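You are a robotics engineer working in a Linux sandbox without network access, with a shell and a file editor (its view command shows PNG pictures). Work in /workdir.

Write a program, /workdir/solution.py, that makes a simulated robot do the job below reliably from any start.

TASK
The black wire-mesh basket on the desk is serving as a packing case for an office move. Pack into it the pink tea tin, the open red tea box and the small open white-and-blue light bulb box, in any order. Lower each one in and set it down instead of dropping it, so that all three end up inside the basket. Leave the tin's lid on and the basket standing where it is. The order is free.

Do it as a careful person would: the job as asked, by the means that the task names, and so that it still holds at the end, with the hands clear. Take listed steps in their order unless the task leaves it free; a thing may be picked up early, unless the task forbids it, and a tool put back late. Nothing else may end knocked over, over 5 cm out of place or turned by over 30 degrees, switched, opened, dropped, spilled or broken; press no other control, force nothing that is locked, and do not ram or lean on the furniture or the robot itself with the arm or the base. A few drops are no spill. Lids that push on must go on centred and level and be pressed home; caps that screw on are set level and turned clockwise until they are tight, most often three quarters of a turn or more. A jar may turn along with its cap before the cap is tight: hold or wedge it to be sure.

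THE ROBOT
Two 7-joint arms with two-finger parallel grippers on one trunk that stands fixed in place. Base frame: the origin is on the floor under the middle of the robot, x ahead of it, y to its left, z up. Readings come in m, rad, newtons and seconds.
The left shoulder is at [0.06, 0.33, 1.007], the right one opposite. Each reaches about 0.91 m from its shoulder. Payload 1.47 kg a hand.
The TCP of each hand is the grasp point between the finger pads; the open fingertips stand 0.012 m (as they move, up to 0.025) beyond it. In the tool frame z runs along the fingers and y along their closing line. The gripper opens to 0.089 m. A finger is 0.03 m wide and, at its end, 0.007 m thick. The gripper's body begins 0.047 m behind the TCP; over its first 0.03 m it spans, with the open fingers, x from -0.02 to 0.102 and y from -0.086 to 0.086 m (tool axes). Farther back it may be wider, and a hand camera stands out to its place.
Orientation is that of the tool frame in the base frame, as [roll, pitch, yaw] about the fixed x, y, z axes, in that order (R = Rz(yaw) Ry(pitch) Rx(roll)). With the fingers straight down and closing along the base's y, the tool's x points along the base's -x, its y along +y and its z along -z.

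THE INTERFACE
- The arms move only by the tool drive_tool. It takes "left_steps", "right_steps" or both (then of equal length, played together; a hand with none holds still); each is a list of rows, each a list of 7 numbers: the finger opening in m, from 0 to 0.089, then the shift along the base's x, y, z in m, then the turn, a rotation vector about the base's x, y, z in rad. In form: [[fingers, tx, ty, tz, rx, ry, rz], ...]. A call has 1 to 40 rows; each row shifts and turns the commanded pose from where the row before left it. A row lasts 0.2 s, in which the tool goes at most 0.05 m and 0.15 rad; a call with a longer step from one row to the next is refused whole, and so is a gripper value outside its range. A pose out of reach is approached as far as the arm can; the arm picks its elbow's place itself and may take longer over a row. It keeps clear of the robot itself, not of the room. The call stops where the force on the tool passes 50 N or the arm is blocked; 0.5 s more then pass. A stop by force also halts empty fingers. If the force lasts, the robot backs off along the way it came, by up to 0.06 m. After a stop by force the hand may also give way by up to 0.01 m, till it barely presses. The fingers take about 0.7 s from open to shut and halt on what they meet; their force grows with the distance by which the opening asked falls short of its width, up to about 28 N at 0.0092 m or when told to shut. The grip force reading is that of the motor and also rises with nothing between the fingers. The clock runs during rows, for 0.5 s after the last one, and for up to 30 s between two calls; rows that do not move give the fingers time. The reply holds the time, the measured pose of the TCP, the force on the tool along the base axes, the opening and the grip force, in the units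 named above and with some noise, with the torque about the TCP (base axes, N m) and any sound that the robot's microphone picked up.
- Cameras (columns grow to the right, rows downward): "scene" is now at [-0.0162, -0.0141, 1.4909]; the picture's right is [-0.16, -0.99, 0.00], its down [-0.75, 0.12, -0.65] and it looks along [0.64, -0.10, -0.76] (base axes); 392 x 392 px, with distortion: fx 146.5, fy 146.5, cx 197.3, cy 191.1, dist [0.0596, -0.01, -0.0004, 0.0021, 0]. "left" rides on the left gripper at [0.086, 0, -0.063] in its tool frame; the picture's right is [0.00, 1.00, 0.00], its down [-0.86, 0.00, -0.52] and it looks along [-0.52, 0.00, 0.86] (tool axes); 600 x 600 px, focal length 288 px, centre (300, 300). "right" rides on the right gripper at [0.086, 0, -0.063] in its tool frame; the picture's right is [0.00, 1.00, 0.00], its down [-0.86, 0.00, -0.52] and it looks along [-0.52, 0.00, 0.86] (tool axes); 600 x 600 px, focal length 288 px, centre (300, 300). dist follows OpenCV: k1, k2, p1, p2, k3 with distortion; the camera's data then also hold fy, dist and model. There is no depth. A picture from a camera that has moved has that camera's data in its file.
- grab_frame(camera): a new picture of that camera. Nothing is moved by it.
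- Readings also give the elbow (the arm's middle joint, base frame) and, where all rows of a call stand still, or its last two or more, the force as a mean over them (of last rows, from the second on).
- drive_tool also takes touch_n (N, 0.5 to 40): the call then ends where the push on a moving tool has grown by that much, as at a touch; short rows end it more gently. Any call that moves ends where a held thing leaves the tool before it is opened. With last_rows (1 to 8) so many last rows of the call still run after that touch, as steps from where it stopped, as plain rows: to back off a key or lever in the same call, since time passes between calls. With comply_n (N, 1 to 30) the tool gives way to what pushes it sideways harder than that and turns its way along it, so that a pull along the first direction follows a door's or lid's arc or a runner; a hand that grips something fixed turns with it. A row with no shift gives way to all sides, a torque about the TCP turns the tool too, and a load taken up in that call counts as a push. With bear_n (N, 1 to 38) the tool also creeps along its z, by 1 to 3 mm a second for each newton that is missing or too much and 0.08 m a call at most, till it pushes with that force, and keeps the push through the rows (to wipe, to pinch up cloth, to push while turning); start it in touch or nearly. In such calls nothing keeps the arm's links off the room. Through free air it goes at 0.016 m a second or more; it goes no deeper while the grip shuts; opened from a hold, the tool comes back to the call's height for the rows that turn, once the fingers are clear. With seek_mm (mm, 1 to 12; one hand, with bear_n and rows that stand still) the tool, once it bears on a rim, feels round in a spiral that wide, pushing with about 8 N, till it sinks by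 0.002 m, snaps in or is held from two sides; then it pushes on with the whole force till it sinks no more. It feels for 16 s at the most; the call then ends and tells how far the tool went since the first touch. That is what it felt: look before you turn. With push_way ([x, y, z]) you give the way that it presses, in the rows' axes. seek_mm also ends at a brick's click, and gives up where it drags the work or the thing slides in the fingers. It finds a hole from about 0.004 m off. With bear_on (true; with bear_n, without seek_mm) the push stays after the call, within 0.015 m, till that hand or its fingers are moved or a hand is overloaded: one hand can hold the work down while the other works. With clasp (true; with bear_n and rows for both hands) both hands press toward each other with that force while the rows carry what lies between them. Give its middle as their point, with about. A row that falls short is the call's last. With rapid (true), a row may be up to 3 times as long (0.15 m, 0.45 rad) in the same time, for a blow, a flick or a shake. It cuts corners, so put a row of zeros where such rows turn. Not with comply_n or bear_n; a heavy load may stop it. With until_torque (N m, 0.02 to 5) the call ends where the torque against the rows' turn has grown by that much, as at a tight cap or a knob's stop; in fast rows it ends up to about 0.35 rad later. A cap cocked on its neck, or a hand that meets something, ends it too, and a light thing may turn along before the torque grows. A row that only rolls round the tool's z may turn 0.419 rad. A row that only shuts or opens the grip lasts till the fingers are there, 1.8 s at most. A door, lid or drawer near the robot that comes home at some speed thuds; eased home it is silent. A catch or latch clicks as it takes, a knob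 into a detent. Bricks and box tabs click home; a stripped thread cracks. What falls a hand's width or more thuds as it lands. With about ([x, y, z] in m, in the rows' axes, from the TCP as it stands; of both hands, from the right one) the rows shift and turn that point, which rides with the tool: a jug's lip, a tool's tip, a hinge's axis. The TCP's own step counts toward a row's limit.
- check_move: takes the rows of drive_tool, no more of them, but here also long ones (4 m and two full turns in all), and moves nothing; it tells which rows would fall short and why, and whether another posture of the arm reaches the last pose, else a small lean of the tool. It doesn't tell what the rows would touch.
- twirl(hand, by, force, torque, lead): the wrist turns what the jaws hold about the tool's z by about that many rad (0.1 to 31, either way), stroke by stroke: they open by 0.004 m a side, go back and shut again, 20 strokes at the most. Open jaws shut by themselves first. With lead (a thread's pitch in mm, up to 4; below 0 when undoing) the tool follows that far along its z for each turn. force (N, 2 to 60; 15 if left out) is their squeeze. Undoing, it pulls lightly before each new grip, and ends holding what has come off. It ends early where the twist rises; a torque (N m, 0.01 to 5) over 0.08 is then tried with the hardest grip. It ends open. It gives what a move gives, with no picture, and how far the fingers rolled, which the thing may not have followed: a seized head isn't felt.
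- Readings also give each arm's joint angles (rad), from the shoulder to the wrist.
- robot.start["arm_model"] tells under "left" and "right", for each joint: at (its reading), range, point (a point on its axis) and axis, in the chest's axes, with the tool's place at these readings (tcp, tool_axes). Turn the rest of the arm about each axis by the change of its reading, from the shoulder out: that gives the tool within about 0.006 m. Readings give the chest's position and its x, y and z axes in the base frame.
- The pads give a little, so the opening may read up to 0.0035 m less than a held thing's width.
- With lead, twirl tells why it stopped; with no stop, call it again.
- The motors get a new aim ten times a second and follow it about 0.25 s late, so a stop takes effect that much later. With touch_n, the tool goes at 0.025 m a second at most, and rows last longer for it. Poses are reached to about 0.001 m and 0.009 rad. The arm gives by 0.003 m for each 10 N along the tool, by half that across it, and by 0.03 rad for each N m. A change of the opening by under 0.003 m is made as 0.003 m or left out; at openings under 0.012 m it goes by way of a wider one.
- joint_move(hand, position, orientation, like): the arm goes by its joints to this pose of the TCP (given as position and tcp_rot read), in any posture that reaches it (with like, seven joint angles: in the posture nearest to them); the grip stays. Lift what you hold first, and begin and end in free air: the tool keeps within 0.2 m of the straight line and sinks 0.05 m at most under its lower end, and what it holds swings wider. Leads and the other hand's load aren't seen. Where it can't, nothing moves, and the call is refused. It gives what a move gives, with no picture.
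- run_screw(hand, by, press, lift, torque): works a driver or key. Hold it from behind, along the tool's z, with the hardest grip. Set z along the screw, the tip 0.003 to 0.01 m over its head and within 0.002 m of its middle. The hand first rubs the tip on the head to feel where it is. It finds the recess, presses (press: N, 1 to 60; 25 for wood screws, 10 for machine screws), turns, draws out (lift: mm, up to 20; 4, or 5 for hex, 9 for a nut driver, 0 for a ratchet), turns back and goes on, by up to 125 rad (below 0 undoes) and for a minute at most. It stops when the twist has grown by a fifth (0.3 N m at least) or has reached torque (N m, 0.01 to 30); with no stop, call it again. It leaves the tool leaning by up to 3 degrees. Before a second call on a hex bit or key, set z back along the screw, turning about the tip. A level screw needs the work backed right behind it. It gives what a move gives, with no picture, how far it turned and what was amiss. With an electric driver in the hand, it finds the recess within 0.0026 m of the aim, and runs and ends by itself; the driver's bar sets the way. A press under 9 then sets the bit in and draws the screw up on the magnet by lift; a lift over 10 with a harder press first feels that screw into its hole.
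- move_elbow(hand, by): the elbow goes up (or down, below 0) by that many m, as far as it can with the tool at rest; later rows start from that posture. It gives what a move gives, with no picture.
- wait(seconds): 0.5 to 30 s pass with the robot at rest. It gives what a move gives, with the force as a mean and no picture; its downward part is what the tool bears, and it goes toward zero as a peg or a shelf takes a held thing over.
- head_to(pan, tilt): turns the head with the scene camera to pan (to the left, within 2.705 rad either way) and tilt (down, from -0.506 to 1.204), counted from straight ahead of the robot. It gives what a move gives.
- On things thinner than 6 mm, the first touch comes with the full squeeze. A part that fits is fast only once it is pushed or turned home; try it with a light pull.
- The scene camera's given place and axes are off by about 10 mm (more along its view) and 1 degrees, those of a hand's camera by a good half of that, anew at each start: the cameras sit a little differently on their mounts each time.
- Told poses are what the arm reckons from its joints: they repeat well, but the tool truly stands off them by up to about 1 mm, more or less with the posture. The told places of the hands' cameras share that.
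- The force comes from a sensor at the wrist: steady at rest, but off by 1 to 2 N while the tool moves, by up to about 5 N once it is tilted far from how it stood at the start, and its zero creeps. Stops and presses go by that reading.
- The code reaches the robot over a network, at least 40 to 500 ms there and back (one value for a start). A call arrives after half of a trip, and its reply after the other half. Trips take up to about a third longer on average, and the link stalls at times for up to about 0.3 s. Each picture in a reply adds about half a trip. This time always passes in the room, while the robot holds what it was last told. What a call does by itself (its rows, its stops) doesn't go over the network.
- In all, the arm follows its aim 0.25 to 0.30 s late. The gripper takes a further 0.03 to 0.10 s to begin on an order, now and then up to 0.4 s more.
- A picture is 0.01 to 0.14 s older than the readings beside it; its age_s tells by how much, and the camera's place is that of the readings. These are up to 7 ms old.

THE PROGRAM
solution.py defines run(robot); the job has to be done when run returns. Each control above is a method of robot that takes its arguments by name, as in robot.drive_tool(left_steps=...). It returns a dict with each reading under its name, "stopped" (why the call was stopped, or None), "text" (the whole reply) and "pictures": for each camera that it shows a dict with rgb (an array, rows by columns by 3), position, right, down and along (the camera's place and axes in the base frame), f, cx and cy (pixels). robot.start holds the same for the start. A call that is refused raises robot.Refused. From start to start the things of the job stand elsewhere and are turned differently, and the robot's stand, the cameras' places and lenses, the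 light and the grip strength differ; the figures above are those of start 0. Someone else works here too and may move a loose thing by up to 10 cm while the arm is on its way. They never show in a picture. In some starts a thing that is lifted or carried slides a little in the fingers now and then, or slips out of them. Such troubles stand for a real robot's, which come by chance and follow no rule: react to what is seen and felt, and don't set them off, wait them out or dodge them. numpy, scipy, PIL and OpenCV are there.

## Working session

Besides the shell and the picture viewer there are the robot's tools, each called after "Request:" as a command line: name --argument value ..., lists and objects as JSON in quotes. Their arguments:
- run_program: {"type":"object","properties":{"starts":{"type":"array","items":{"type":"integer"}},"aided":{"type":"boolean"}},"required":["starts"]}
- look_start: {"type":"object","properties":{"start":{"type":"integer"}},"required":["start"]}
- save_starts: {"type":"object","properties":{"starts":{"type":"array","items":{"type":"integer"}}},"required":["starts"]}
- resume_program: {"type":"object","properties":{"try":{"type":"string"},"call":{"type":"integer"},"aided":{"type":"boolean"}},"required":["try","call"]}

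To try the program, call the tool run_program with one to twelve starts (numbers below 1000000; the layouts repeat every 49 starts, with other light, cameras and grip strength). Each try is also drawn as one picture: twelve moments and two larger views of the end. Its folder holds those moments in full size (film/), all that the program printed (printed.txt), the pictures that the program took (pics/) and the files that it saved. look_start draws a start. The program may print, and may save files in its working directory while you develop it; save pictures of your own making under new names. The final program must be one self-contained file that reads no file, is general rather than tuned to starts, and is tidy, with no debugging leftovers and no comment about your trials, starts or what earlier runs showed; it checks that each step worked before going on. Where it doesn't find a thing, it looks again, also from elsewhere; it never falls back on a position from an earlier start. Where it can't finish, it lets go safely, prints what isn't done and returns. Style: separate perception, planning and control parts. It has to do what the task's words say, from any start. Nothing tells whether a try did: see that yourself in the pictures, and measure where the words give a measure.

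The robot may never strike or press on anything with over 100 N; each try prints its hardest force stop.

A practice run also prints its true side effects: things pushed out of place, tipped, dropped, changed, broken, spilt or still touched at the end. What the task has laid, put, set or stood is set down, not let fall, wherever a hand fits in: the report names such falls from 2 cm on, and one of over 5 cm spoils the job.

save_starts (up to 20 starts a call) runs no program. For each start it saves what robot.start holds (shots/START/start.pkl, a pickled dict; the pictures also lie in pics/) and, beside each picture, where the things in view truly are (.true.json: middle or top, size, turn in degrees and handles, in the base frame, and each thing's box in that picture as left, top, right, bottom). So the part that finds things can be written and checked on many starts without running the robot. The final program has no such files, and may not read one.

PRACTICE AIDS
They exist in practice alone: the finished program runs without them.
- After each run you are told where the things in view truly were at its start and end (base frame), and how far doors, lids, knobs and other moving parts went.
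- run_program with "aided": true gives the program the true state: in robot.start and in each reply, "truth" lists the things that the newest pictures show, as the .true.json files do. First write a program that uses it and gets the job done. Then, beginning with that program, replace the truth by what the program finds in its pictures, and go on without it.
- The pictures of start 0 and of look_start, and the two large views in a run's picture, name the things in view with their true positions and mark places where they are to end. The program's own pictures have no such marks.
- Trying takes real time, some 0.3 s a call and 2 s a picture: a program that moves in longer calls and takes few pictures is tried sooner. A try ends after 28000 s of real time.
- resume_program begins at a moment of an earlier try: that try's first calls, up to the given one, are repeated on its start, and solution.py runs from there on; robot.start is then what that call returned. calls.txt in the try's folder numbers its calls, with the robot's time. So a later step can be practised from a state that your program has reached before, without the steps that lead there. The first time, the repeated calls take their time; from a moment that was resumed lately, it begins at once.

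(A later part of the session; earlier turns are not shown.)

```bash
cd /workdir && cat src/c_plan.py
```

```text
# =============================================================================
# Planning
#
# A hand's pose is (x, y, z, yaw, pitch): the TCP, the heading of the camera's
# side of the tool, and the swing of the fingers from plumb toward that heading.
# Where a pose is too far for the arm, the tool also leans outward as needed.
# =============================================================================

CARRY_HEIGHT = BASKET_RIM + 0.15
USABLE_REACH = 0.632
USABLE_TWIST = 2.85
DEEP_GRIP, SHALLOW_GRIP = 0.024, 0.015
STRAIGHT_RISE, SWERVE_RISE = 0.045, 0.08
RELAY_COST = 2.0
SIDE_ROOM = 0.007
FIRST_SLOT_OFFSET = 0.036
AMPLE_ROOM, FAIR_ROOM, LEAST_ROOM = 0.020, 0.007, 0.001
FOREARM_BALLS = np.vstack([grid(np.linspace(0, 0.32, 17), (0.0,), (ARM_RADIUS,)),
                           grid(np.linspace(0, 0.14, 8), (0.07,), (0.036,)),
                           grid((0.0,), (-0.025, 0.035), (0.038,))])
SKIN = np.array([f for f in grid(np.linspace(-1, 1, 5), np.linspace(-1, 1, 5), (-1, 1))
                 if np.abs(f[:2]).max() == 1])


def bearing(side, xy):
    """Heading from a shoulder to points."""
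    offset = np.asarray(xy)[..., :2] - SHOULDER[side][:2]
    return np.arctan2(offset[..., 1], offset[..., 0])


def span(side, xy):
    return np.linalg.norm(np.asarray(xy)[..., :2] - SHOULDER[side][:2], axis=-1)


def nearer_side(xy):
    return min(SIDES, key=lambda side: span(side, xy))


def upright_axes(yaw, pitch):
    """Tool axes (columns) without any lean."""
    angles = np.stack(np.broadcast_arrays(np.pi, -np.asarray(pitch), yaw), -1)
    return Rotation.from_euler("xyz", angles).as_matrix()


def wrist_of(side, tcp, finger_way):
    flange = tcp - WRIST_BACK * finger_way
    out = flange - SHOULDER[side]
    return flange - WRIST_ASIDE * unit(out - finger_way * (out * finger_way).sum(-1, keepdims=True))


def out_of_reach(side, poses, axes=None):
    axes = upright_axes(poses[:, 3], poses[:, 4]) if axes is None else axes
    return np.linalg.norm(wrist_of(side, poses[:, :3], axes[:, :, 2]) - SHOULDER[side], axis=1) > USABLE_REACH


def tool_axes(side, poses):
    """Tool axes of poses, with the least outward lean that brings each within reach."""
    axes = upright_axes(poses[:, 3], poses[:, 4])
    far = np.flatnonzero(out_of_reach(side, poses, axes))
    if len(far):
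        leans = np.linspace(0.01, 1.0, 100)
        hinges = np.c_[heading(bearing(side, poses[far]) - np.pi / 2), np.zeros(len(far))]
        turns = Rotation.from_rotvec((hinges[:, None] * leans[:, None]).reshape(-1, 3)).as_matrix()
        leaning = turns @ np.repeat(axes[far], len(leans), 0)
        still_far = out_of_reach(side, np.repeat(poses[far], len(leans), 0), leaning).reshape(len(far), -1)
        still_far[:, -1] = False
        axes[far] = leaning.reshape(len(far), -1, 3, 3)[np.arange(len(far)), still_far.argmin(1)]
    return axes


def arm_balls(side, poses, axes):
    """Centres and radii of balls that fill the forearm, with the elbow up, its outward bow, and the wrist."""
    finger_way = axes[:, :, 2]
    wrist = wrist_of(side, poses[:, :3], finger_way)
    out = wrist - SHOULDER[side]
    length = np.linalg.norm(out, axis=1)
    bend = np.arccos(np.clip((FOREARM ** 2 + length ** 2 - UPPER_ARM ** 2) / (2 * FOREARM * length), -1, 1))
    slope = bend - np.arcsin(out[:, 2] / length) + FOREARM_KINK - 0.08
    back = np.c_[-unit(out[:, :2]) * np.cos(slope)[:, None], np.sin(slope)]
    outward = OUTWARD[side] * unit(np.cross([0, 0, 1], out))
    forearm = wrist[:, None] + FOREARM_BALLS[:, :1] * back[:, None] + FOREARM_BALLS[:, 1:2] * outward[:, None]
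    neck = poses[:, None, :3] - np.linspace(0.10, WRIST_BACK, 6)[:, None] * finger_way[:, None]
    return np.concatenate([forearm, neck], 1), np.r_[FOREARM_BALLS[:, 2], [ARM_RADIUS] * 6]


def finger_points(opening):
    profile = ((0.0, FINGERTIP), (0.007, FINGERTIP), (0.013, -0.015), (0.022, -0.03), (0.0415, -0.047), (0.0415, -0.07))
    return np.array([(x, way * (opening / 2 + out), z)
                     for x in (-0.015, 0.015) for way in (-1, 1) for out, z in profile])


PALM_POINTS = np.vstack([grid((-0.02, 0.02), (-0.05, -0.025, 0, 0.025, 0.05), (-0.047,)),
                         grid((-0.04, 0.04), (-0.035, 0, 0.035), (-0.08,)),
                         grid((0.06, 0.08, 0.102), (-0.02, 0, 0.02), (-0.047,)),
                         grid((0.102,), (-0.02, 0.02), (-0.08,))])


def basket_distance(points, centre, inside):
    """Distance of points from the basket's wall, negative on its wrong side."""
    radial = np.linalg.norm(points[..., :2] - centre, axis=-1) - FOOT_RADIUS
    height = points[..., 2] - DESK
    flare, depth = RIM_RADIUS - FOOT_RADIUS, BASKET_RIM - DESK
    share = np.clip((radial * flare + height * depth) / (flare ** 2 + depth ** 2), 0, 1)
    distance = np.hypot(radial - share * flare, height - share * depth)
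    wrong = (share < 1) & ((radial > share * flare) == inside)
    return np.where(wrong, -distance, distance) - 0.003


@dataclass(frozen=True)
class Grip:
    """How a thing sits in a hand: its edges (along the hand's heading, across the jaws,
    upright), the hand's pitch, and the TCP's place ahead of its middle and under its top."""
    size: tuple
    pitch: float
    ahead: float
    depth: float

    @property
    def snug_opening(self):
        return min(FULL_OPENING, self.size[1] + 2 * SIDE_ROOM)

    @property
    def own_box(self):
        return Box(-self.ahead, 0.0, 0.0, self.size, self.depth - self.size[2])

    @property
    def fits_palm(self):
        return self.own_box.distance(PALM_POINTS @ upright_axes(0.0, self.pitch).T).min() > FAIR_ROOM

    def poses(self, places, base):
        """Hand poses that have the thing resting at places (x, y, hand's yaw) on a level."""
        xy = places[:, :2] + self.ahead * heading(places[:, 2])
        z = np.full(len(places), base + self.size[2] - self.depth)
        return np.c_[xy, z, places[:, 2], np.full(len(places), self.pitch)]

    def in_tool(self, fractions):
        """Points of the thing in the tool frame."""
        return self.own_box.points(fractions) @ upright_axes(0.0, self.pitch)


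@dataclass(frozen=True)
class Station:
    """A hand's pose at a thing or at a place for it. The way up from it begins straight
    and then swerves by so much in x and y."""
    side: str
    grip: Grip
    pose: np.ndarray
    opening: float
    swerve: np.ndarray
    room: float = 0.0
    cost: float = 0.0

    @property
    def box(self):
        x, y = self.pose[:2] - self.grip.ahead * heading(self.pose[3])
        return Box(x, y, self.pose[3], self.grip.size, self.pose[2] + self.grip.depth - self.grip.size[2])

    def risen(self, rise):
        aside = self.swerve * np.clip((rise - STRAIGHT_RISE) / SWERVE_RISE, 0, 1)
        return self.pose + np.r_[aside, rise, 0, 0]

    @property
    def overhead(self):
        return self.risen(CARRY_HEIGHT - self.pose[2])

    @property
    def way_up(self):
        return [self.risen(STRAIGHT_RISE), self.risen(STRAIGHT_RISE + SWERVE_RISE), self.overhead]

    def following(self, old, new):
        """The same station for a thing that has turned out to stand a little differently."""
        turn = new.yaw - old.yaw
        xy = new.xy + self.grip.ahead * heading(self.pose[3] + turn)
        return replace(self, pose=np.r_[xy, self.pose[2], self.pose[3] + turn, self.pose[4]])

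    def landed_at(self, pose):
        """The same station after a touch-down at a pose; a small rise means that the thing slid in the fingers."""
        rise = pose[2] - self.pose[2]
        slide = rise if -0.01 < rise < self.grip.depth + FINGERTIP else 0.0
        return replace(self, pose=pose, grip=replace(self.grip, depth=self.grip.depth - slide))


def deepest_in_basket(grip):
    """The lowest height of the TCP at which the wrist still clears the rim."""
    return BASKET_RIM + ARM_RADIUS + FAIR_ROOM - WRIST_BACK * np.cos(grip.pitch)


def raised(pose, z):
    return np.r_[pose[:2], z, pose[3:]]


def by_cost(stations):
    return sorted(stations, key=lambda station: station.cost)


def plan_cost(plan):
    return sum(station.cost for station in plan) if plan else np.inf


class Planner:
    """Chooses grips and places that keep hand, arm and load clear of all that the scene knows of."""

    def __init__(self, scene, name):
        self.scene, self.name = scene, name
        self.others = scene.others(name)
        self.packed = [box for box in self.others if scene.in_basket(box)]
        self.slots = {}

    def room(self, side, grip, poses, opening, base):
        """Least free distance at each pose, and how deep the hand dips into the clutter."""
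        inside = base > DESK + 0.002
        axes = tool_axes(side, poses)
        local = np.vstack([finger_points(opening), PALM_POINTS])
        hand, load = (poses[:, None, :3] + np.einsum("nij,kj->nki", axes, points)
                      for points in (local, grip.in_tool(SKIN)))
        arm, radii = arm_balls(side, poses, axes)
        brush = 0.0 if inside else 0.012
        gaps = [basket_distance(hand, self.scene.basket, inside), hand[..., 2] - DESK + 0.008,
                basket_distance(load, self.scene.basket, inside) + brush,
                basket_distance(arm, self.scene.basket, inside) - radii]
        for box in self.others:
            gaps += [box.distance(hand), box.distance(arm) - radii]
            if box.top > base + 0.01:
                gaps.append(box.distance(load) + brush)
        dip = np.zeros(len(poses)) if inside else self.scene.clutter.dip(hand).max(1)
        return np.concatenate(gaps, 1).min(1), dip

    def stations(self, side, grip, places, base, opening, swerve=np.zeros(2), keep=6):
        """The best of the places (x, y, yaw) as stations, each judged over its whole way down."""
        twist = wrap(places[:, 2] - bearing(side, places))
        poses = grip.poses(np.c_[places[:, :2], bearing(side, places) + twist], base)
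        usable = ~out_of_reach(side, poses + [0, 0, STRAIGHT_RISE, 0, 0]) & (np.abs(twist) < USABLE_TWIST)
        poses, twist = poses[usable], twist[usable]
        if not len(poses):
            return []
        room, _ = self.room(side, grip, poses, opening, base)
        found = []
        for i in [i for i in np.argsort(-room)[:keep] if room[i] > LEAST_ROOM]:
            station = Station(side, grip, poses[i], opening, swerve)
            way = np.array([station.risen(rise) for rise in np.arange(0, CARRY_HEIGHT - poses[i, 2], 0.02)])
            rooms, dips = self.room(side, grip, way, opening, base)
            cost = (100 * max(AMPLE_ROOM - rooms.min(), 0) + 200 * max(FAIR_ROOM - rooms.min(), 0)
                    + 20 * dips.max() + 1.5 * abs(grip.pitch) + 25 * (DEEP_GRIP - grip.depth)
                    + 0.5 * max(abs(twist[i]) - 1.8, 0) + 5 * max(abs(twist[i]) - 2.6, 0)
                    + 5 * max(span(side, poses[i]) - 0.6, 0) + 4 * self.scene.mishaps_near(side, poses[i]))
            if rooms.min() > LEAST_ROOM:
                found.append(replace(station, room=rooms.min(), cost=cost))
        return by_cost(found)

    def grasps(self, box, awkward):
        """The ways of taking a thing, the best first. Awkward ones are steep, off its middle or askew."""
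        away = box.xy - self.scene.basket
        swerve = unit(away) * 0.04 * (FOOT_RADIUS < np.linalg.norm(away) < 0.24)
        found = []
        for quarter in (0, 1):
            size = (box.size[quarter], box.size[1 - quarter], box.size[2])
            spare = FULL_OPENING - size[1]
            if spare < 0.006:
                continue
            if awkward:
                off = min(size[0] / 2 - 0.018, 0.035)
                grips = itertools.product(np.linspace(-0.75, 0.75, 7), (-off, off), (SHALLOW_GRIP,))
                skews = (0.0, -0.2, 0.2, -0.36, 0.36)[:1 + 2 * (spare > 0.02) + 2 * (spare > 0.025)]
            else:
                grips = itertools.product(np.linspace(-0.5, 0.5, 5), (0.010,), (DEEP_GRIP, SHALLOW_GRIP))
                skews = (0.0,)
            for grip in filter(lambda grip: grip.fits_palm, (Grip(size, *g) for g in grips)):
                for side, skew in itertools.product(SIDES, skews):
                    opening = min(grip.snug_opening + 0.04 * abs(skew) + 0.02 * (not awkward), FULL_OPENING)
                    places = np.array([(box.x, box.y, box.yaw + skew + (quarter + half) * np.pi / 2) for half in (0, 2)])
                    found += [replace(station, cost=station.cost + 0.6 * awkward + 3 * abs(skew))
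                              for station in self.stations(side, grip, places, box.base, opening, swerve)]
        return by_cost(found)

    def floor_places(self):
        """Places on the basket's floor; the first thing goes to one side and leaves the other free."""
        centre = self.scene.basket
        if self.packed:
            steps = np.arange(-0.06, 0.061, 0.004)
            offsets = np.array([o for o in grid(steps, steps) if 0.035 < np.hypot(*o) < 0.062])
            spots = np.c_[centre + offsets, np.zeros(len(offsets))]
            offsets = offsets[np.min([box.distance(spots + [0, 0, box.middle[2]]) for box in self.packed], 0) > 0.033]
            return np.array([(*(centre + o), np.arctan2(-o[1], -o[0]) + turn)
                             for o in offsets for turn in np.linspace(-0.3, 0.3, 7)]).reshape(-1, 3)
        yaws = bearing(nearer_side(centre), centre) + grid((-1, 1), np.linspace(1.2, 1.94, 5)).prod(1)
        return np.c_[centre - FIRST_SLOT_OFFSET * heading(yaws), yaws]

    def top_places(self):
        """Places on the highest of the packed things, well within its upper face, and their level."""
        level = max(box.top for box in self.packed)
        support = max((box for box in self.packed if box.top > level - 0.008), key=lambda box: min(box.size[:2]))
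        inward = self.scene.basket - support.xy
        xy = support.xy + unit(inward) * min(np.linalg.norm(inward), min(support.size[:2]) / 2 - 0.023)
        return np.array([(*xy, support.yaw + eighth * np.pi / 4) for eighth in range(8)]), level

    def slot(self, side, grip):
        """The best station for setting the held thing down in the basket, or None.
        What stands tall goes on the floor; a low thing may also go on top of the others."""
        if (side, grip) not in self.slots:
            levels = [(self.floor_places(), BASKET_FLOOR)]
            if self.packed and (self.name == TEA or grip.size[2] < max(grip.size)):
                places, level = self.top_places()
                levels += [(places, level)] * bool(level + grip.size[2] < BASKET_RIM)
            found = [station for places, base in levels if len(places)
                     for station in self.stations(side, grip, places, base, grip.snug_opening)]
            self.slots[side, grip] = min(found, key=lambda station: station.cost, default=None)
        return self.slots[side, grip]

    def direct(self, grasps):
        """The best (grasp, slot) with which one arm packs the thing, or None."""
        best = None
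        for grasp in grasps[:24]:
            slot = grasp.cost < plan_cost(best) and self.slot(grasp.side, grasp.grip)
            if slot and plan_cost((grasp, slot)) < plan_cost(best):
                best = grasp, slot
        return best

    def desk_spots(self, side, packer, size, near):
        """Free spots of the desk that both arms reach, the handiest first."""
        spots = grid(np.arange(0.36, 0.72, 0.02), np.arange(-0.6, 0.61, 0.02))
        radius = np.hypot(*size[:2]) / 2
        spans = np.stack([span(side, spots), span(packer, spots)])
        from_basket = np.linalg.norm(spots - self.scene.basket, axis=1) - radius
        from_things = np.min([np.ones(len(spots))] + [
            box.distance(np.c_[spots, np.full(len(spots), box.middle[2])]) for box in self.others], 0) - radius
        inland = self.scene.clutter.inland(spots)
        free = ((spans.max(0) < 0.72) & (spans.min(0) > 0.33) & (from_basket > 0.14) & (from_things > 0.03)
                & (inland > 0.06) & (self.scene.clutter.bare_round(spots) > radius))
        cost = (np.maximum(spans.max(0) - 0.6, 0) + np.maximum(0.21 - from_basket, 0) + np.maximum(0.09 - from_things, 0)
                + 0.6 * np.maximum(0.11 - inland, 0) + 0.03 * np.linalg.norm(spots - near, axis=1))
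        return best_apart(spots[free], -cost[free], 5, 0.035)

    def staging(self, side, grip, near):
        """(station, cost from there on) at which to leave the held thing on the desk for easier packing."""
        best = None, np.inf
        for packer in sorted(SIDES, key=lambda arm: span(arm, self.scene.basket)):
            for spot in self.desk_spots(side, packer, grip.size, near):
                middle = (bearing(side, spot) + bearing(packer, spot)) / 2
                places = np.array([(*spot, middle + turn) for turn in np.linspace(-2.4, 2.4, 9)])
                for station in self.stations(side, grip, places, DESK, FULL_OPENING, keep=9)[:3]:
                    cost = station.cost + plan_cost(self.direct(self.grasps(station.box, False)))
                    best = min(best, (station, cost), key=lambda option: option[1])
                if best[1] < 2.0:
                    return best
        return best

    def next_move(self, box):
        """(grasp, whether to go straight into the basket); the grasp is None if there is no way."""
        grasps = self.grasps(box, False)
        if not grasps or grasps[0].cost > 1.5:
            grasps = by_cost(grasps + self.grasps(box, True))
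        direct = self.direct(grasps)
        best = plan_cost(direct), direct and direct[0], True
        for side in SIDES:
            for grasp in [grasp for grasp in grasps if grasp.side == side][:2]:
                if grasp.cost + RELAY_COST < best[0]:
                    onward = self.staging(side, grasp.grip, box.xy)[1]
                    best = min(best, (grasp.cost + RELAY_COST + onward, grasp, False), key=lambda option: option[0])
                    if onward < np.inf:
                        break
        return best[1:]


def camera_pose(place, yaw, pitch):
    """The hand's pose that has its camera at a place."""
    return np.r_[place - upright_axes(yaw, pitch) @ CAMERA_ON_TOOL, yaw, pitch]


DESK_TOURS = (
    ((0.45, 0.40, 1.32, -1.2, 0.30), (0.52, 0.15, 1.32, -0.3, 0.55),
     (0.42, 0.33, 1.30, 0.0, 0.80), (0.52, 0.50, 1.28, 1.0, 0.35)),
    ((0.42, 0.05, 1.30, -0.6, 0.70), (0.64, 0.22, 1.28, -0.3, 0.60),
     (0.64, 0.46, 1.28, 0.3, 0.60), (0.42, 0.64, 1.28, 0.6, 0.65)))


def desk_tour(side, tour):
    """Poses from which a hand's camera sees its half of the desk; tours give the left camera's place, yaw and pitch."""
    outward = OUTWARD[side]
    return [camera_pose([x, y * outward, z], yaw * outward, pitch) for x, y, z, yaw, pitch in tour]


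def tour_round(side, xy, spread):
    """Poses from which a hand's camera looks down on a spot from three sides."""
    poses = []
    for out, aside in ((-0.5, -1.0), (0.5, 0.0), (-0.5, 1.0)):
        radius = np.clip(span(side, xy) + out * spread, 0.38, 0.68)
        angle = np.clip(bearing(side, xy) + aside * spread / radius, -1.1, 1.1)
        poses.append(camera_pose(np.r_[SHOULDER[side][:2] + radius * heading(angle), 1.28], angle, 0.55))
    return poses
```

```bash
cd /workdir && cat src/d_ctrl.py src/e_job.py src/dev.py
```

```text
# =============================================================================
# Control
# =============================================================================

ROW_SHIFT, ROW_TURN, ROWS_PER_CALL = 0.045, 0.135, 40
CARRY_SHIFT, GENTLE_SHIFT, LANDING_SHIFT = 0.035, 0.005, 0.0025
TOUCH_FORCE = 3.5
SQUEEZE, LEAST_SQUEEZE, FINGER_STEP = 0.004, 0.0015, 0.003
THINNEST = 0.014


class Hand:
    """One arm with its gripper and camera."""

    def __init__(self, robot, side):
        self.robot, self.side = robot, side
        self.reading = robot.start
        self.opening = FULL_OPENING
        self.mount, self.cast = None, None
        yaw = np.arctan2(self.axes[1, 0], self.axes[0, 0])
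        way = np.sign(robot.start["arm_model"][side]["axis"][6][2])
        wound = bearing(side, self.position) + way * self.read("joint angles")[6]
        self.pose = np.r_[self.position, wound + wrap(yaw - wound), 0.0]

    def read(self, what):
        return self.reading[f"{self.side}_{what}"]

    @property
    def position(self):
        return np.array(self.read("position"))

    @property
    def axes(self):
        return Rotation.from_euler("xyz", self.read("tcp_rot")).as_matrix()

    @property
    def gap(self):
        return self.read("finger_gap")

    def holds(self, grip):
        """Whether something of the right width keeps the fingers from closing as far as they were told."""
        return self.gap - self.opening > LEAST_SQUEEZE and -THINNEST < self.gap - grip.size[1] < 0.005

    def drive(self, rows, **options):
        rows = [[float(self.opening), *map(float, row)] for row in rows]
        try:
            self.reading = self.robot.drive_tool(**{f"{self.side}_steps": rows}, **options)
        except self.robot.Refused:
            return False
        return self.reading["stopped"] is None

    def sample_path(self, waypoints, shift):
        """Poses from here through the waypoints, near enough to each other to be rows."""
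        poses, start = [], np.r_[self.position, self.pose[3:]]
        for end in waypoints:
            count = int(np.linalg.norm(end[:3] - start[:3]) / shift) + 1
            while True:
                leg = np.linspace(start, end, count + 1)
                axes = Rotation.from_matrix(tool_axes(self.side, leg))
                if (axes[1:] * axes[:-1].inv()).magnitude().max() < ROW_TURN or count > 100:
                    break
                count += 1 + count // 8
            poses.extend(leg[1:])
            start = end
        return np.array(poses)

    def move(self, *waypoints, shift=ROW_SHIFT, **options):
        """Goes through the waypoints; tells whether it got to the last."""
        poses = self.sample_path([np.array(waypoint, float) for waypoint in waypoints], shift)
        axes = Rotation.from_matrix(tool_axes(self.side, poses))
        places = np.vstack([self.position, poses[:, :3]])
        turns = Rotation.concatenate([Rotation.from_matrix([self.axes]), axes])
        rows = []
        for row in np.c_[np.diff(places, axis=0), (turns[1:] * turns[:-1].inv()).as_rotvec()]:
            parts = int(np.linalg.norm(row[3:]) / 0.145) + 1
            rows += [row / parts] * parts
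        ran = all(self.drive(rows[first:first + ROWS_PER_CALL], **options)
                  for first in range(0, len(rows), ROWS_PER_CALL))
        off = (np.linalg.norm(poses[:, :3] - self.position, axis=1)
               + 0.1 * (axes * Rotation.from_matrix(self.axes).inv()).magnitude())
        arrived = ran and off[-1] < 0.012
        self.pose = poses[-1] if arrived else np.r_[self.position, poses[np.argmin(off), 3:]]
        return arrived

    def feel(self, *waypoints, shift=GENTLE_SHIFT):
        """Goes slowly through the waypoints and stops at a touch; tells whether the way was free."""
        return self.move(*waypoints, shift=shift, touch_n=TOUCH_FORCE)

    def retrace(self, station, shift=CARRY_SHIFT):
        """Goes up along what is left of a station's way."""
        ahead = [pose for pose in station.way_up if pose[2] > self.pose[2] + 0.002]
        return self.move(*ahead or [station.overhead], shift=shift)

    def travel(self, pose, shift=ROW_SHIFT):
        """Goes to a pose that is higher than all things on the desk, first straight up if need be."""
        low = self.pose[2] < BASKET_RIM + 0.1
        return self.move(*[raised(self.pose, CARRY_HEIGHT)] * int(low), pose, shift=shift)

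    def park(self):
        outward = OUTWARD[self.side]
        rest = np.array([0.30, 0.47 * outward, 1.22, 0.3 * outward, 0.2])
        if np.abs(self.pose - rest).max() > 0.02:
            self.travel(rest)

    def set_fingers(self, opening):
        self.opening = opening
        self.drive([np.zeros(6)] * 3)
        if opening > 0 and self.gap < opening - 0.003:
            self.drive([np.zeros(6)] * 3)

    def close_on(self, grip):
        """Closes the fingers firmly but not hard, more so the farther they are from the thing's middle."""
        squeeze = SQUEEZE + 0.2 * max(abs(grip.ahead) - 0.01, 0)
        self.set_fingers(grip.size[1] - squeeze)
        while self.gap - self.opening < squeeze - 0.0016 and self.opening > grip.size[1] - THINNEST - squeeze:
            self.set_fingers(min(self.gap - squeeze + 0.001, self.opening - FINGER_STEP))

    def look(self, load=None):
        view = View(self.robot.grab_frame(camera=self.side)["pictures"][self.side], self.gap, load)
        if self.mount is not None:
            view.seat(self.mount)
            view.cast = self.cast
        return view

    def look_from(self, poses):
        """A view from each of the poses; the first such tour also calibrates the camera."""
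        self.opening = FULL_OPENING
        views = []
        for pose in poses:
            self.travel(pose)
            views.append(self.look())
        if self.mount is None:
            self.mount, self.cast = calibrate(views), colour_cast(views)
            for view in views:
                view.cast = self.cast
        return views


# =============================================================================
# The job
# =============================================================================

TRIES_PER_THING, CHOOSY_TRIES = 8, 4
HOVER, JUST_ABOVE = 0.11, 0.035
OVERTRAVEL = 0.014


class Setback(Exception):
    """A step did not work out and the hand is empty; the job looks round a spot and carries on."""

    def __init__(self, what, spot):
        super().__init__(what)
        self.spot = spot[:2]


class Job:
    """Packs the things one by one, with one arm at work at a time."""

    def __init__(self, robot):
        self.hands = {side: Hand(robot, side) for side in SIDES}
        self.scene = Scene()
        self.set_in = set()
        self.tries = dict.fromkeys(PACKING_ORDER, 0)

    def call(self, side):
        """The hand of that side, with the other one out of its way."""
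        for other in set(SIDES) - {side}:
            self.hands[other].park()
        return self.hands[side]

    def survey(self):
        """Looks over the whole desk, and again from elsewhere if anything is missing."""
        views = []
        for tour, least in zip(DESK_TOURS, (SURE_QUALITY, FAIR_QUALITY)):
            for side in ("right", "left"):
                views += self.call(side).look_from(desk_tour(side, tour))
            self.scene.survey(views, least)
            if len(self.scene.boxes) == len(SIZE):
                break

    def look_again(self, name, spot):
        """Looks round a spot, and into the basket if that is near; then, if need be, over the whole desk."""
        scene = self.scene
        from_basket = np.linalg.norm(spot - scene.basket)
        views = []
        for xy, spread in [(spot, 0.14)] + [(scene.basket, 0.06)] * int(from_basket < 0.2):
            views += self.call(nearer_side(xy)).look_from(tour_round(nearer_side(xy), xy, spread))
        scene.follow_basket(views)
        scene.review(views, area_round(spot, 0.25), FAIR_QUALITY)
        if name not in scene.boxes:
            self.survey()

    def give_up(self, hand, station, what):
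        """Draws the empty hand up from a station that proved bad."""
        self.scene.note_mishap(station)
        hand.retrace(station)
        raise Setback(what, station.pose)

    def reach_round(self, hand, name, grasp):
        """Brings the open hand down round a thing, correcting its aim from pictures on the way."""
        hand.opening = grasp.opening
        if not (hand.travel(grasp.overhead) and hand.move(grasp.risen(grasp.grip.depth + HOVER), shift=CARRY_SHIFT)):
            self.give_up(hand, grasp, f"the hand did not get to the {name}")
        for rises in ((grasp.grip.depth + JUST_ABOVE,), (STRAIGHT_RISE, 0.0), ()):
            expected = self.scene.boxes[name]
            if not self.scene.refit(name, [hand.look()]):
                self.give_up(hand, grasp, f"the {name} is not where it was")
            if rises:
                grasp = grasp.following(expected, self.scene.boxes[name])
                if not hand.feel(*map(grasp.risen, rises)):
                    self.give_up(hand, grasp, f"the hand met something on its way round the {name}")
        return grasp

    def take(self, hand, name, grasp):
        """Grips a thing and lifts it above the basket's rim."""
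        hand.close_on(grasp.grip)
        if not hand.holds(grasp.grip):
            hand.set_fingers(grasp.opening)
            self.give_up(hand, grasp, f"the fingers did not close properly on the {name}")
        hand.retrace(grasp)
        self.check_hold(hand, name, grasp)

    def check_hold(self, hand, name, station):
        if not hand.holds(station.grip):
            del self.scene.boxes[name]
            hand.set_fingers(station.opening)
            hand.travel(raised(hand.pose, CARRY_HEIGHT))
            raise Setback(f"the {name} slipped out of the fingers", hand.position)

    def lower(self, hand, name, station, choosy):
        """Carries the held thing to a station and feels its way down. Returns the station as it
        turned out; or None, with the thing held up again, if it didn't come to rest about there."""
        arrived = hand.travel(station.overhead, CARRY_SHIFT)
        self.check_hold(hand, name, station)
        if self.scene.in_basket(station.box) and self.scene.follow_basket([hand.look(station.grip.in_tool(CORNERS))]):
            return None
        if arrived:
            lowest = min(station.pose[2] - OVERTRAVEL, deepest_in_basket(station.grip))
            touched = (not hand.feel(*station.way_up[1::-1], station.risen(0.02))
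                       or not hand.feel(raised(station.pose, lowest), shift=LANDING_SHIFT))
            self.check_hold(hand, name, station)
            landed = station.landed_at(hand.pose)
            if touched and (landed.box.base < station.box.base + 0.01 or not choosy and landed.box.top < BASKET_RIM):
                return landed
        self.scene.note_mishap(station)
        hand.retrace(station)
        self.check_hold(hand, name, station)
        return None

    def let_go(self, hand, name, station):
        """Frees the thing, draws the hand up and checks that the thing stands where it was put."""
        self.scene.boxes[name] = station.box
        hand.set_fingers(station.opening)
        hand.move(station.risen(STRAIGHT_RISE), shift=CARRY_SHIFT / 3)
        hand.move(station.risen(station.grip.depth + HOVER), shift=CARRY_SHIFT)
        views = [hand.look()]
        hand.retrace(station)
        if not self.scene.refit(name, views + [hand.look()]):
            raise Setback(f"the {name} does not stand as it was put", station.pose)

    def put_back(self, hand, name, grasp):
        landed = self.lower(hand, name, grasp, choosy=False)
        if not landed:
            hand.feel(raised(hand.pose, DESK))
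        self.let_go(hand, name, landed or grasp.landed_at(hand.pose))

    def transfer(self, name, grasp, into_basket):
        """Moves a thing into the basket or to a handier spot; failing that, puts it back."""
        hand = self.call(grasp.side)
        grasp = self.reach_round(hand, name, grasp)
        self.take(hand, name, grasp)
        for _ in range(3):
            planner = Planner(self.scene, name)
            station = (planner.slot(hand.side, grasp.grip) if into_basket
                       else planner.staging(hand.side, grasp.grip, grasp.pose[:2])[0])
            landed = station and self.lower(hand, name, station, self.tries[name] <= CHOOSY_TRIES or not into_basket)
            if landed:
                if into_basket:
                    self.set_in.add(name)
                self.let_go(hand, name, landed)
                return
        self.put_back(hand, name, grasp)
        raise Setback(f"the way down was not free for the {name}", self.scene.basket)

    def is_packed(self, name):
        return name in self.scene.boxes and self.scene.in_basket(self.scene.boxes[name])

    def next_move(self):
        """(name, grasp, whether into the basket) of the first thing that can be moved on, or None.
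        Things that stand tall go first, to be the base for the others."""
        boxes = self.scene.boxes
        waiting = [name for name in PACKING_ORDER if name in boxes and self.tries[name] < TRIES_PER_THING
                   and not (name in self.set_in and self.is_packed(name))]
        for name in sorted(waiting, key=lambda name: (name == TEA, boxes[name].size != SIZE[name])):
            grasp, into_basket = Planner(self.scene, name).next_move(boxes[name])
            if grasp:
                return name, grasp, into_basket
        return None

    def pack(self):
        self.survey()
        while move := self.next_move():
            name = move[0]
            self.tries[name] += 1
            try:
                self.transfer(*move)
            except Setback as setback:
                print(f"Looking again: {setback}.")
                self.look_again(name, setback.spot)

    def finish(self):
        for hand in self.hands.values():
            hand.park()
        for name in PACKING_ORDER:
            if not self.is_packed(name):
                print(f"Not done: the {name} is not seen in the basket.")


def run(robot):
    job = Job(robot)
    job.pack()
    job.finish()


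# ---- development recorder
import pickle, traceback, time as _time
class Recorder:
    def __init__(s, robot):
        s.r = robot; s.start = robot.start; s.Refused = robot.Refused; s.log = [('start', {}, s.strip(robot.start))]; s.t = 0; s.truth = {}
    def strip(s, r):
        r = dict(r)
        if 'pictures' in r: r['pictures'] = {c: {k: v for k, v in p.items() if k != 'rgb'} for c, p in r['pictures'].items()}
        return r
    def __getattr__(s, n):
        def f(**k):
            r = getattr(s.r, n)(**k); s.log.append((n, k, s.strip(r))); s.t = r.get('time') or s.t
            if 'truth' in r and n == 'grab_frame': s.truth.update({t['name']: t for t in r['truth']})
            if r.get('stopped') and 'changed by as much' not in r['stopped']: note('STOP', r['stopped'][:150])
            for l in r.get('text', '').split('\n'):
                if l.startswith('heard') or 'short' in l: note(l[:200])
            return r
        return f
def note(*a): print(f'{REC.t:6.1f} #{len(REC.log)-1}', *a, file=DEV)
def show(x):
    if isinstance(x, Box): return f'Box({x.x:.3f},{x.y:.3f},{np.degrees(x.yaw):.0f},h{x.size[2]},b{x.base:.3f})'
    if isinstance(x, Station): return f'{x.side}{np.round(x.pose,3)} d{x.grip.depth} a{x.grip.ahead:.3f} room{x.room:.3f} cost{x.cost:.1f}'
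    if isinstance(x, Hand): return f'{x.side}@{np.round(x.position,3)} gap{x.gap}'
    if isinstance(x, (list, tuple)): return '[' + ','.join(map(show, x)) + ']'
    if isinstance(x, View): return 'v'
    if isinstance(x, (float, np.ndarray)): return str(np.round(x, 3))
    return str(x)
def err(sc, n):
    if n not in sc.boxes: return 'nobox'
    b = sc.boxes[n]; t = REC.truth.get(n)
    return show(b) + (f" err{np.round((b.xy-t['centre'][:2])*1000)} tilt{t['tilt']} z{t['centre'][2]}" if t else '')
def trace(cls, name, after=None):
    f = getattr(cls, name)
    def g(self, *a, **k):
        r = f(self, *a, **k); note(name, show([x for x in a if not isinstance(x, list)]), '->', show(r), after(self, *a) if after else ''); return r
    setattr(cls, name, g)
trace(Scene, 'refit', lambda s, n, *a: err(s, n)); trace(Scene, 'seek', lambda s, n, *a: err(s, n)); trace(Scene, 'survey', lambda s, *a: show(s.basket))
trace(Scene, 'follow_basket', lambda s, *a: show(s.basket)); trace(Job, 'next_move'); trace(Job, 'lower'); trace(Job, 'take')
_cand = candidates
def candidates(*a):
    r = _cand(*a); note('  cand', a[0], round(a[3], 3), show(r[:4])); return r
_sb = Setback.__init__
def _init(s, what, spot): note('SETBACK', what, show(spot)); _sb(s, what, spot)
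Setback.__init__ = _init
_run = run
def run(robot):
    global REC, DEV
    REC = Recorder(robot); DEV = open('dev.txt', 'w', buffering=1)
    try: _run(REC)
    except Exception: print(traceback.format_exc()[-900:])
    finally: pickle.dump(REC.log, open('log.pkl', 'wb'))
```

```bash
cd /workdir && cat exp9.py explib.py; cat tplan.py tplan2.py par.sh; cat lib.py runs.py tslip.py tout.py trk.py fk.py; ls runs | tail -30; ls shots | head -60
```

```text
def run(robot):
    H={s:Hand(robot,s) for s in SIDES};H['left'].park();h=H['right'];f=open('dev.txt','w',buffering=1)
    def look(): return {t['name']:t for t in robot.grab_frame(camera='right')['truth']}
    T={t['name']:t for t in robot.start['truth']};t=T['tea tin'];c=np.array(t['centre'][:2])
    lean,short={49:(0,0.004),63:(0.3,0.004),68:(0.55,0.004),58:(0,0.003),57:(0.3,0.003),56:(0.3,0.006)}[int(c[0]*100)]
    def free(a):
        p=c+0.11*heading(a);return min(np.linalg.norm(p-T['tea box']['centre'][:2])-0.07,np.linalg.norm(p-T['waste paper basket']['centre'][:2])-0.2,p[0]-0.4,0.72-p[0])
    a=max(np.radians(t['yaw'])+np.arange(4)*np.pi/2,key=free)
    yaw=wrap(a,np.pi);way=np.sign(np.cos(yaw-a))
    def pose(th,rise=0):
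        u,v=-0.012-0.037,0.116-0.009
        return np.r_[c+heading(a)*(0.037+u*np.cos(th)+v*np.sin(th)),DESK+rise-u*np.sin(th)+v*np.cos(th),yaw,-way*min(th,lean)]
    h.travel(pose(0,0.33));h.move(pose(0,0.05));h.feel(pose(0));h.set_fingers(0.082-short)
    print('lean',lean,'short',short,'way',way,'gap',h.gap,h.read('gripper_force'),file=f)
    ths=np.linspace(0,np.radians(88),7)
    for t0,t1 in zip(ths,ths[1:]):
        ok=h.move(*[pose(x) for x in np.linspace(t0,t1,5)[1:]],shift=0.01);heard=[l for l in h.reading['text'].split('\n') if 'heard' in l]
        T=look();t=T['tea tin'];print(f"{np.degrees(t1):.0f}",ok,heard,'tilt',t['tilt'],'along',round((t['centre'][:2]-c)@heading(a),3),'z',t['centre'][2],'F',h.read('wrist_force'),'T',h.read('wrist_torque'),h.gap,file=f)
    h.set_fingers(0.089);h.move(raised(h.pose,1.0));T=look();print('end',T['tea tin'],T.get('lid'),file=f)
import numpy as np, pickle
from scipy.spatial.transform import Rotation as Rot
SH={'left':np.array([0.06,0.33,1.007]),'right':np.array([0.06,-0.33,1.007])}
def R0(psi):
    c,s=np.cos(psi),np.sin(psi)
    return np.array([[c,s,0],[s,-c,0],[0,0,-1.]])
def RR(psi,lean):
    return Rot.from_rotvec([lean[1],-lean[0],0]).as_matrix()@R0(psi)
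def dirv(a): return np.array([np.cos(a),np.sin(a)])
class Arm:
    def __init__(s,robot,h,log):
        s.r=robot;s.h=h;s.log=log;s.rep=robot.start;s.psi=-np.pi if h=='left' else np.pi;s.gap=0.089;s.upd(robot.start)
    def upd(s,rep):
        s.rep=rep;s.p=np.array(rep[s.h+'_position']);s.R=Rot.from_euler('xyz',rep[s.h+'_tcp_rot']).as_matrix()
        z=s.R[:,2];n=np.hypot(z[0],z[1]);a=np.arctan2(n,-z[2]);s.lean=z[:2]/max(n,1e-9)*a
        x=Rot.from_rotvec([-s.lean[1],s.lean[0],0]).apply(s.R[:,0]);ps=np.arctan2(x[1],x[0])
        s.psi+=(ps-s.psi+np.pi)%(2*np.pi)-np.pi
    def go(s,p=None,psi=None,lean=None,gap=None,step=0.04,hold=0,tag='',**kw):
        p=s.p if p is None else np.array(p,float);psi=s.psi if psi is None else psi;lean=s.lean if lean is None else np.array(lean,float)
        if gap is not None:s.gap=gap
        n=int(max(1,np.ceil(np.linalg.norm(p-s.p)/step),np.ceil((abs(psi-s.psi)+np.linalg.norm(lean-s.lean))/0.13)))
        rows=[];Rp=s.R
        for i in range(1,n+1):
            t=i/n;R=RR(s.psi+t*(psi-s.psi),s.lean+t*(lean-s.lean))
            rows.append([s.gap,*((p-s.p)/n),*Rot.from_matrix(R@Rp.T).as_rotvec()]);Rp=R
        rows+=[[s.gap,0,0,0,0,0,0]]*hold
        rows=[[float(v) for v in r] for r in rows]
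        p0=s.psi
        for i in range(0,len(rows),40):
            rep=s.r.drive_tool(**{s.h+'_steps':rows[i:i+40]},**kw)
            if rep['stopped']:break
        s.psi=psi if not rep['stopped'] else s.psi
        s.upd(rep);s.log.append((s.h,tag,{k:v for k,v in rep.items() if k!='pictures'}))
        print(tag,s.h,'t',rep['time'],'err',np.round(s.p-p,4),'psi',round(s.psi-psi,3),'lean',np.round(s.lean-lean,3),'F',rep[s.h+'_wrist_force'],'gap',rep[s.h+'_finger_gap'],rep[s.h+'_gripper_force'],'stop',rep['stopped'],list(rep.get('pictures',{})))
        return rep
    def shot(s,tag,cam=None):
        rep=s.r.grab_frame(camera=cam or s.h);s.log.append((s.h,tag,rep));return rep
    def view(s,cam,psi,tilt,tag,**kw):
        lean=dirv(psi)*tilt;R=RR(psi,lean);s.go(np.array(cam)-R@[0.086,0,-0.063],psi,lean,tag=tag,**kw);return s.shot(tag)
import pickle,sys,time,numpy as np
from lib import load_src
M=load_src();L=pickle.load(open('layouts.pkl','rb'))
class Cl:
    def __init__(s,e): s.e=e;s.flask=np.array([e+0.33,-0.70])
    def dip(s,p): return np.where(np.linalg.norm(p[...,:2]-s.flask,axis=-1)<0.05,np.maximum(0,0.95-p[...,2]),0)
    def inland(s,p): return p[...,0]-s.e
    def bare_round(s,p): return np.minimum(s.e+0.37-p[:,0],0.62-np.abs(p[:,1]))
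class Sc:
    def __init__(s,l): s.basket=l['basket'];s.clutter=Cl(l['edge']);s.boxes={n:M.Box(*b,M.SIZE[n]) for n,b in l['boxes'].items()}
    def in_basket(s,b): return b.base>M.DESK+0.002
    def mishaps_near(s,*a): return 0
    def others(s,n): return [b for k,b in s.boxes.items() if k!=n]
def pack(sc,n):
    out=''
    for k in range(4):
        t=time.time();pl=M.Planner(sc,n);g,direct=pl.next_move(sc.boxes[n])
        if g is None: return out+' NOPLAN',False
        s=pl.slot(g.side,g.grip) if direct else pl.staging(g.side,g.grip,g.pose[:2])[0]
        out+=f" [{g.side[0]}{'>' if direct else '~'} p{g.grip.pitch:+.2f} d{g.grip.depth*1000:.0f} a{g.grip.ahead*1000:.0f} r{g.room*1000:.0f}/{s.room*1000:.0f}"+('' if direct else f" @{s.box.x:.2f},{s.box.y:.2f}")+f" {time.time()-t:.0f}s]"
        sc.boxes[n]=s.box
        if direct: return out,True
    return out+' LOOP',False
if __name__=='__main__':
    for s in list(L)[int(sys.argv[1])::2]:
        sc=Sc(L[s]);print(s,' |'.join(pack(sc,n)[0] for n in M.PACKING_ORDER),flush=True)
import sys
from tplan import *
par=int(sys.argv[1]);mode=sys.argv[2];rng=np.random.default_rng(par+10)
def legal(sc,n,b,gap=0.01):
    p=b.points(M.grid(np.linspace(-1,1,7),np.linspace(-1,1,7),(-1,1)))
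    if M.basket_distance(p,sc.basket,False).min()<gap: return False
    if any(o.distance(p).min()<gap for k,o in sc.boxes.items() if k!=n): return False
    return (p[:,0]-sc.clutter.e).min()>-0.01
bad=0;tot=0
for s in list(L)[par::2]:
  for rep in range(3):
    sc=Sc(L[s]);n=M.PACKING_ORDER[rep];b=sc.boxes[n]
    for k in range(200):
        if mode=='move':
            d=rng.uniform(.04,.10)*M.heading(rng.uniform(0,6.3));nb=M.replace(b,x=b.x+d[0],y=b.y+d[1])
        elif mode=='near':
            d=rng.uniform(.04,.10)*M.unit(sc.basket-b.xy+rng.normal(size=2)*.03);nb=M.replace(b,x=b.x+d[0],y=b.y+d[1])
        else:
            d=rng.uniform(.0,.08)*M.heading(rng.uniform(0,6.3));sz=M.resting_sizes(n);nb=M.Box(b.x+d[0],b.y+d[1],rng.uniform(0,3.14),sz[rng.integers(1,len(sz))])
        if legal(sc,n,nb): break
    sc.boxes[n]=nb
    order=M.PACKING_ORDER if not(mode=='lie' and n==M.TIN) else (M.BULB,M.TIN,M.TEA)
    res=[pack(sc,k) for k in order];tot+=1
    if not all(r[1] for r in res) or '-v' in sys.argv:
        bad+=not all(r[1] for r in res);print(s,n[-6:],np.round([nb.x,nb.y,nb.yaw],3),nb.size,'bk',sc.basket.round(3),round(np.linalg.norm(nb.xy-sc.basket),3),'span',[round(float(M.span(a,nb.xy)),2) for a in M.SIDES],' |'.join(r[0] for r in res),flush=True)
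print('bad',bad,'of',tot)
#!/bin/bash
export OMP_NUM_THREADS=1 OPENBLAS_NUM_THREADS=1
python3 "$1" 0 "${@:2}" > /tmp/f0 2>&1 & (sleep 1; python3 "$1" 1 "${@:2}" > /tmp/f1 2>&1); wait; cat /tmp/f0 /tmp/f1
import glob
def load_src(parts=('a','b','c')):
    g={}
    src=''.join(open(f).read() for f in sorted(glob.glob('/workdir/src/*.py')) if f.split('/')[-1][0] in parts and f.split('/')[-1]!='dev.py')
    open('/tmp/_src.py','w').write(src)
    import importlib.util,sys
    spec=importlib.util.spec_from_file_location('_src','/tmp/_src.py');m=importlib.util.module_from_spec(spec);sys.modules['_src']=m;spec.loader.exec_module(m)
    return m
import pickle,glob,cv2,numpy as np
def shots(run):
    """list of dicts: side, pic (with rgb), reading, truth"""
    log=pickle.load(open(f'/workdir/runs/{run}/log.pkl','rb'))
    files=[f for f in sorted(glob.glob(f'/workdir/runs/{run}/pics/*.png')) if not f.split('/')[-1].startswith('000')]
    out=[];last=log[0][2]
    for n,k,r in log:
        if n=='grab_frame':
            f=files[len(out)];assert k['camera'] in f
            pic=dict(r['pictures'][k['camera']]);pic['rgb']=cv2.imread(f)[...,::-1].copy()
            out.append(dict(side=k['camera'],pic=pic,reading=last,truth={t['name']:t for t in r.get('truth',[])},file=f))
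        elif 'time' in r: last=r
    return out
import glob,re,sys
for f in sorted(glob.glob('/workdir/runs/*/dev.txt')):
    run=f.split('/')[-2]
    if not any(run.startswith(p) for p in sys.argv[1:]): continue
    out=[]
    for l in open(f):
        m=re.search(r'lower \[.*gap([\d.]+),([a-z ]+),.*? d([\d.]+) a.*\] -> (None|.* d(-?[\d.e-]+) a)',l)
        if m: out.append(f"{m[2].split()[-1 if 'tin' in m[2] else -2]}{'L' if 'tin' in m[2] and float(m[1])<0.078 else ''}:"+('none' if m[4]=='None' else f"{(float(m[3])-float(m[5]))*1000:.0f}"))
        m=re.search(r'SETBACK the (.*) slipped',l)
        if m: out.append(m[1].split()[-1 if 'tin' in m[1] else -2]+':OUT')
        if 'heard: pop' in l: out.append('POP')
    print(run,' '.join(out))
import pickle,glob,sys,numpy as np
for f in sorted(glob.glob('runs/*/log.pkl')):
    run=f.split('/')[1]
    if not any(run.startswith(p) for p in sys.argv[1:]): continue
    L=pickle.load(open(f,'rb'));T={};t0=p0=None
    for i,(n,k,r) in enumerate(L):
        if n in('grab_frame','start'): T.update({t['name']:t for t in r.get('truth',[])})
        if n!='drive_tool': continue
        s='left' if 'left_steps' in k else 'right';rows=np.array(k[s+'_steps'])
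        if not rows[:,1:].any(): t0=r['time'];p0=np.array(r[s+'_position'])
        if 'left the tool' in (r['stopped'] or ''):
            name=min(('tea tin','tea box','light bulb box'),key=lambda m:np.linalg.norm(np.array(T[m]['centre'][:2])-p0[:2]) if T[m]['centre'][2]<1.0 else 0)
            after=[t for n2,k2,r2 in L[i:i+10] if n2=='grab_frame' for t in r2.get('truth',[]) if t['name']==name]
            p=np.array(r[s+'_position']);print(run,name,f"t {r['time']-t0:.1f} rise {p[2]-p0[2]:.2f} side {np.linalg.norm((p-p0)[:2]):.2f}",after and f"-> {np.linalg.norm(np.array(after[0]['centre'][:2])-p[:2]):.2f} away tilt {after[0]['tilt']} z {after[0]['centre'][2]}")
import pickle,sys
L=pickle.load(open(f'/workdir/runs/{sys.argv[1]}/log.pkl','rb'));last={}
for i,(n,k,r) in enumerate(L):
    ch=[]
    for t in r.get('truth',[]) if n in('grab_frame','start') else []:
        v=(t.get('centre'),t.get('yaw'),t.get('tilt'))
        if t['name'] in('waste paper basket','tea tin','tea box','light bulb box','lid') and last.get(t['name'])!=v: last[t['name']]=v;ch.append((t['name'],v))
    if n=='drive_tool' and len(sys.argv)>2 and int(sys.argv[2])<=i<=int(sys.argv[3]):
        s='left' if 'left_steps' in k else 'right'
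        print(i,r['time'],s,len(k[s+'_steps']),r[s+'_position'],r[s+'_tcp_rot'],'F',r[s+'_wrist_force'],'T',r[s+'_wrist_torque'],'gap',r[s+'_finger_gap'],'el',r[s+'_elbow'],(r['stopped'] or '')[:60])
    if ch: print(i,n,ch)
import pickle,numpy as np
from scipy.spatial.transform import Rotation as Rot
from util import load
d,_=load(0);AM=d['arm_model']
def fk(h,q):
    m=AM[h];P=np.array(m['point']+[m['tcp']]);A=np.array(m['axis']);
    for i in range(7):
        r=Rot.from_rotvec(A[i]*(q[i]-m['at'][i]));P[i+1:]=P[i]+r.apply(P[i+1:]-P[i]);
        if i<6:A[i+1:]=r.apply(A[i+1:])
    return P+[0,0,1.007],A
def describe(h,r):
    q=r[h+'_joint angles'];P,A=fk(h,q);S=P[0];E=P[3];W=P[4]
    ax=(W-S)/np.linalg.norm(W-S);e=E-S;e-=ax*(e@ax);up=np.array([0,0,1.])-ax*ax[2];sw=np.degrees(np.arctan2(np.cross(up,e)@ax,up@e))
    return f"{h} tcp {np.round(P[7],3)} W {np.round(W,3)} |SW| {np.linalg.norm(W-S):.3f} swivel {sw:.0f} fore slope {np.degrees(np.arcsin(abs(A[4][2]))):.0f} q {np.round(q,2)}"
if __name__=='__main__':
    for run in ('003','004'):
        log=pickle.load(open(f'runs/{run}_start0/log.pkl','rb'));last=None
        for h,t,r in log:
            if 'pictures' in r or t.startswith(('close','lift','put','open','down 0.0')):continue
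            print(t,describe(h,r))
016_start22
016_start23
016_start24
016_start25
016_start27
016_start28
016_start29
016_start30
016_start31
016_start32
016_start33
016_start34
017_start10
017_start16
017_start33
017_start6
018_start10
018_start12
018_start17
018_start20
018_start21
018_start24
018_start25
018_start31
019_start10
019_start16
019_start24
019_start31
019_start33
019_start6
0
1
10
11
12
13
14
15
16
17
18
19
2
20
21
22
23
24
25
26
27
28
29
3
30
31
32
33
34
35
36
37
38
39
4
5
6
7
8
9
```

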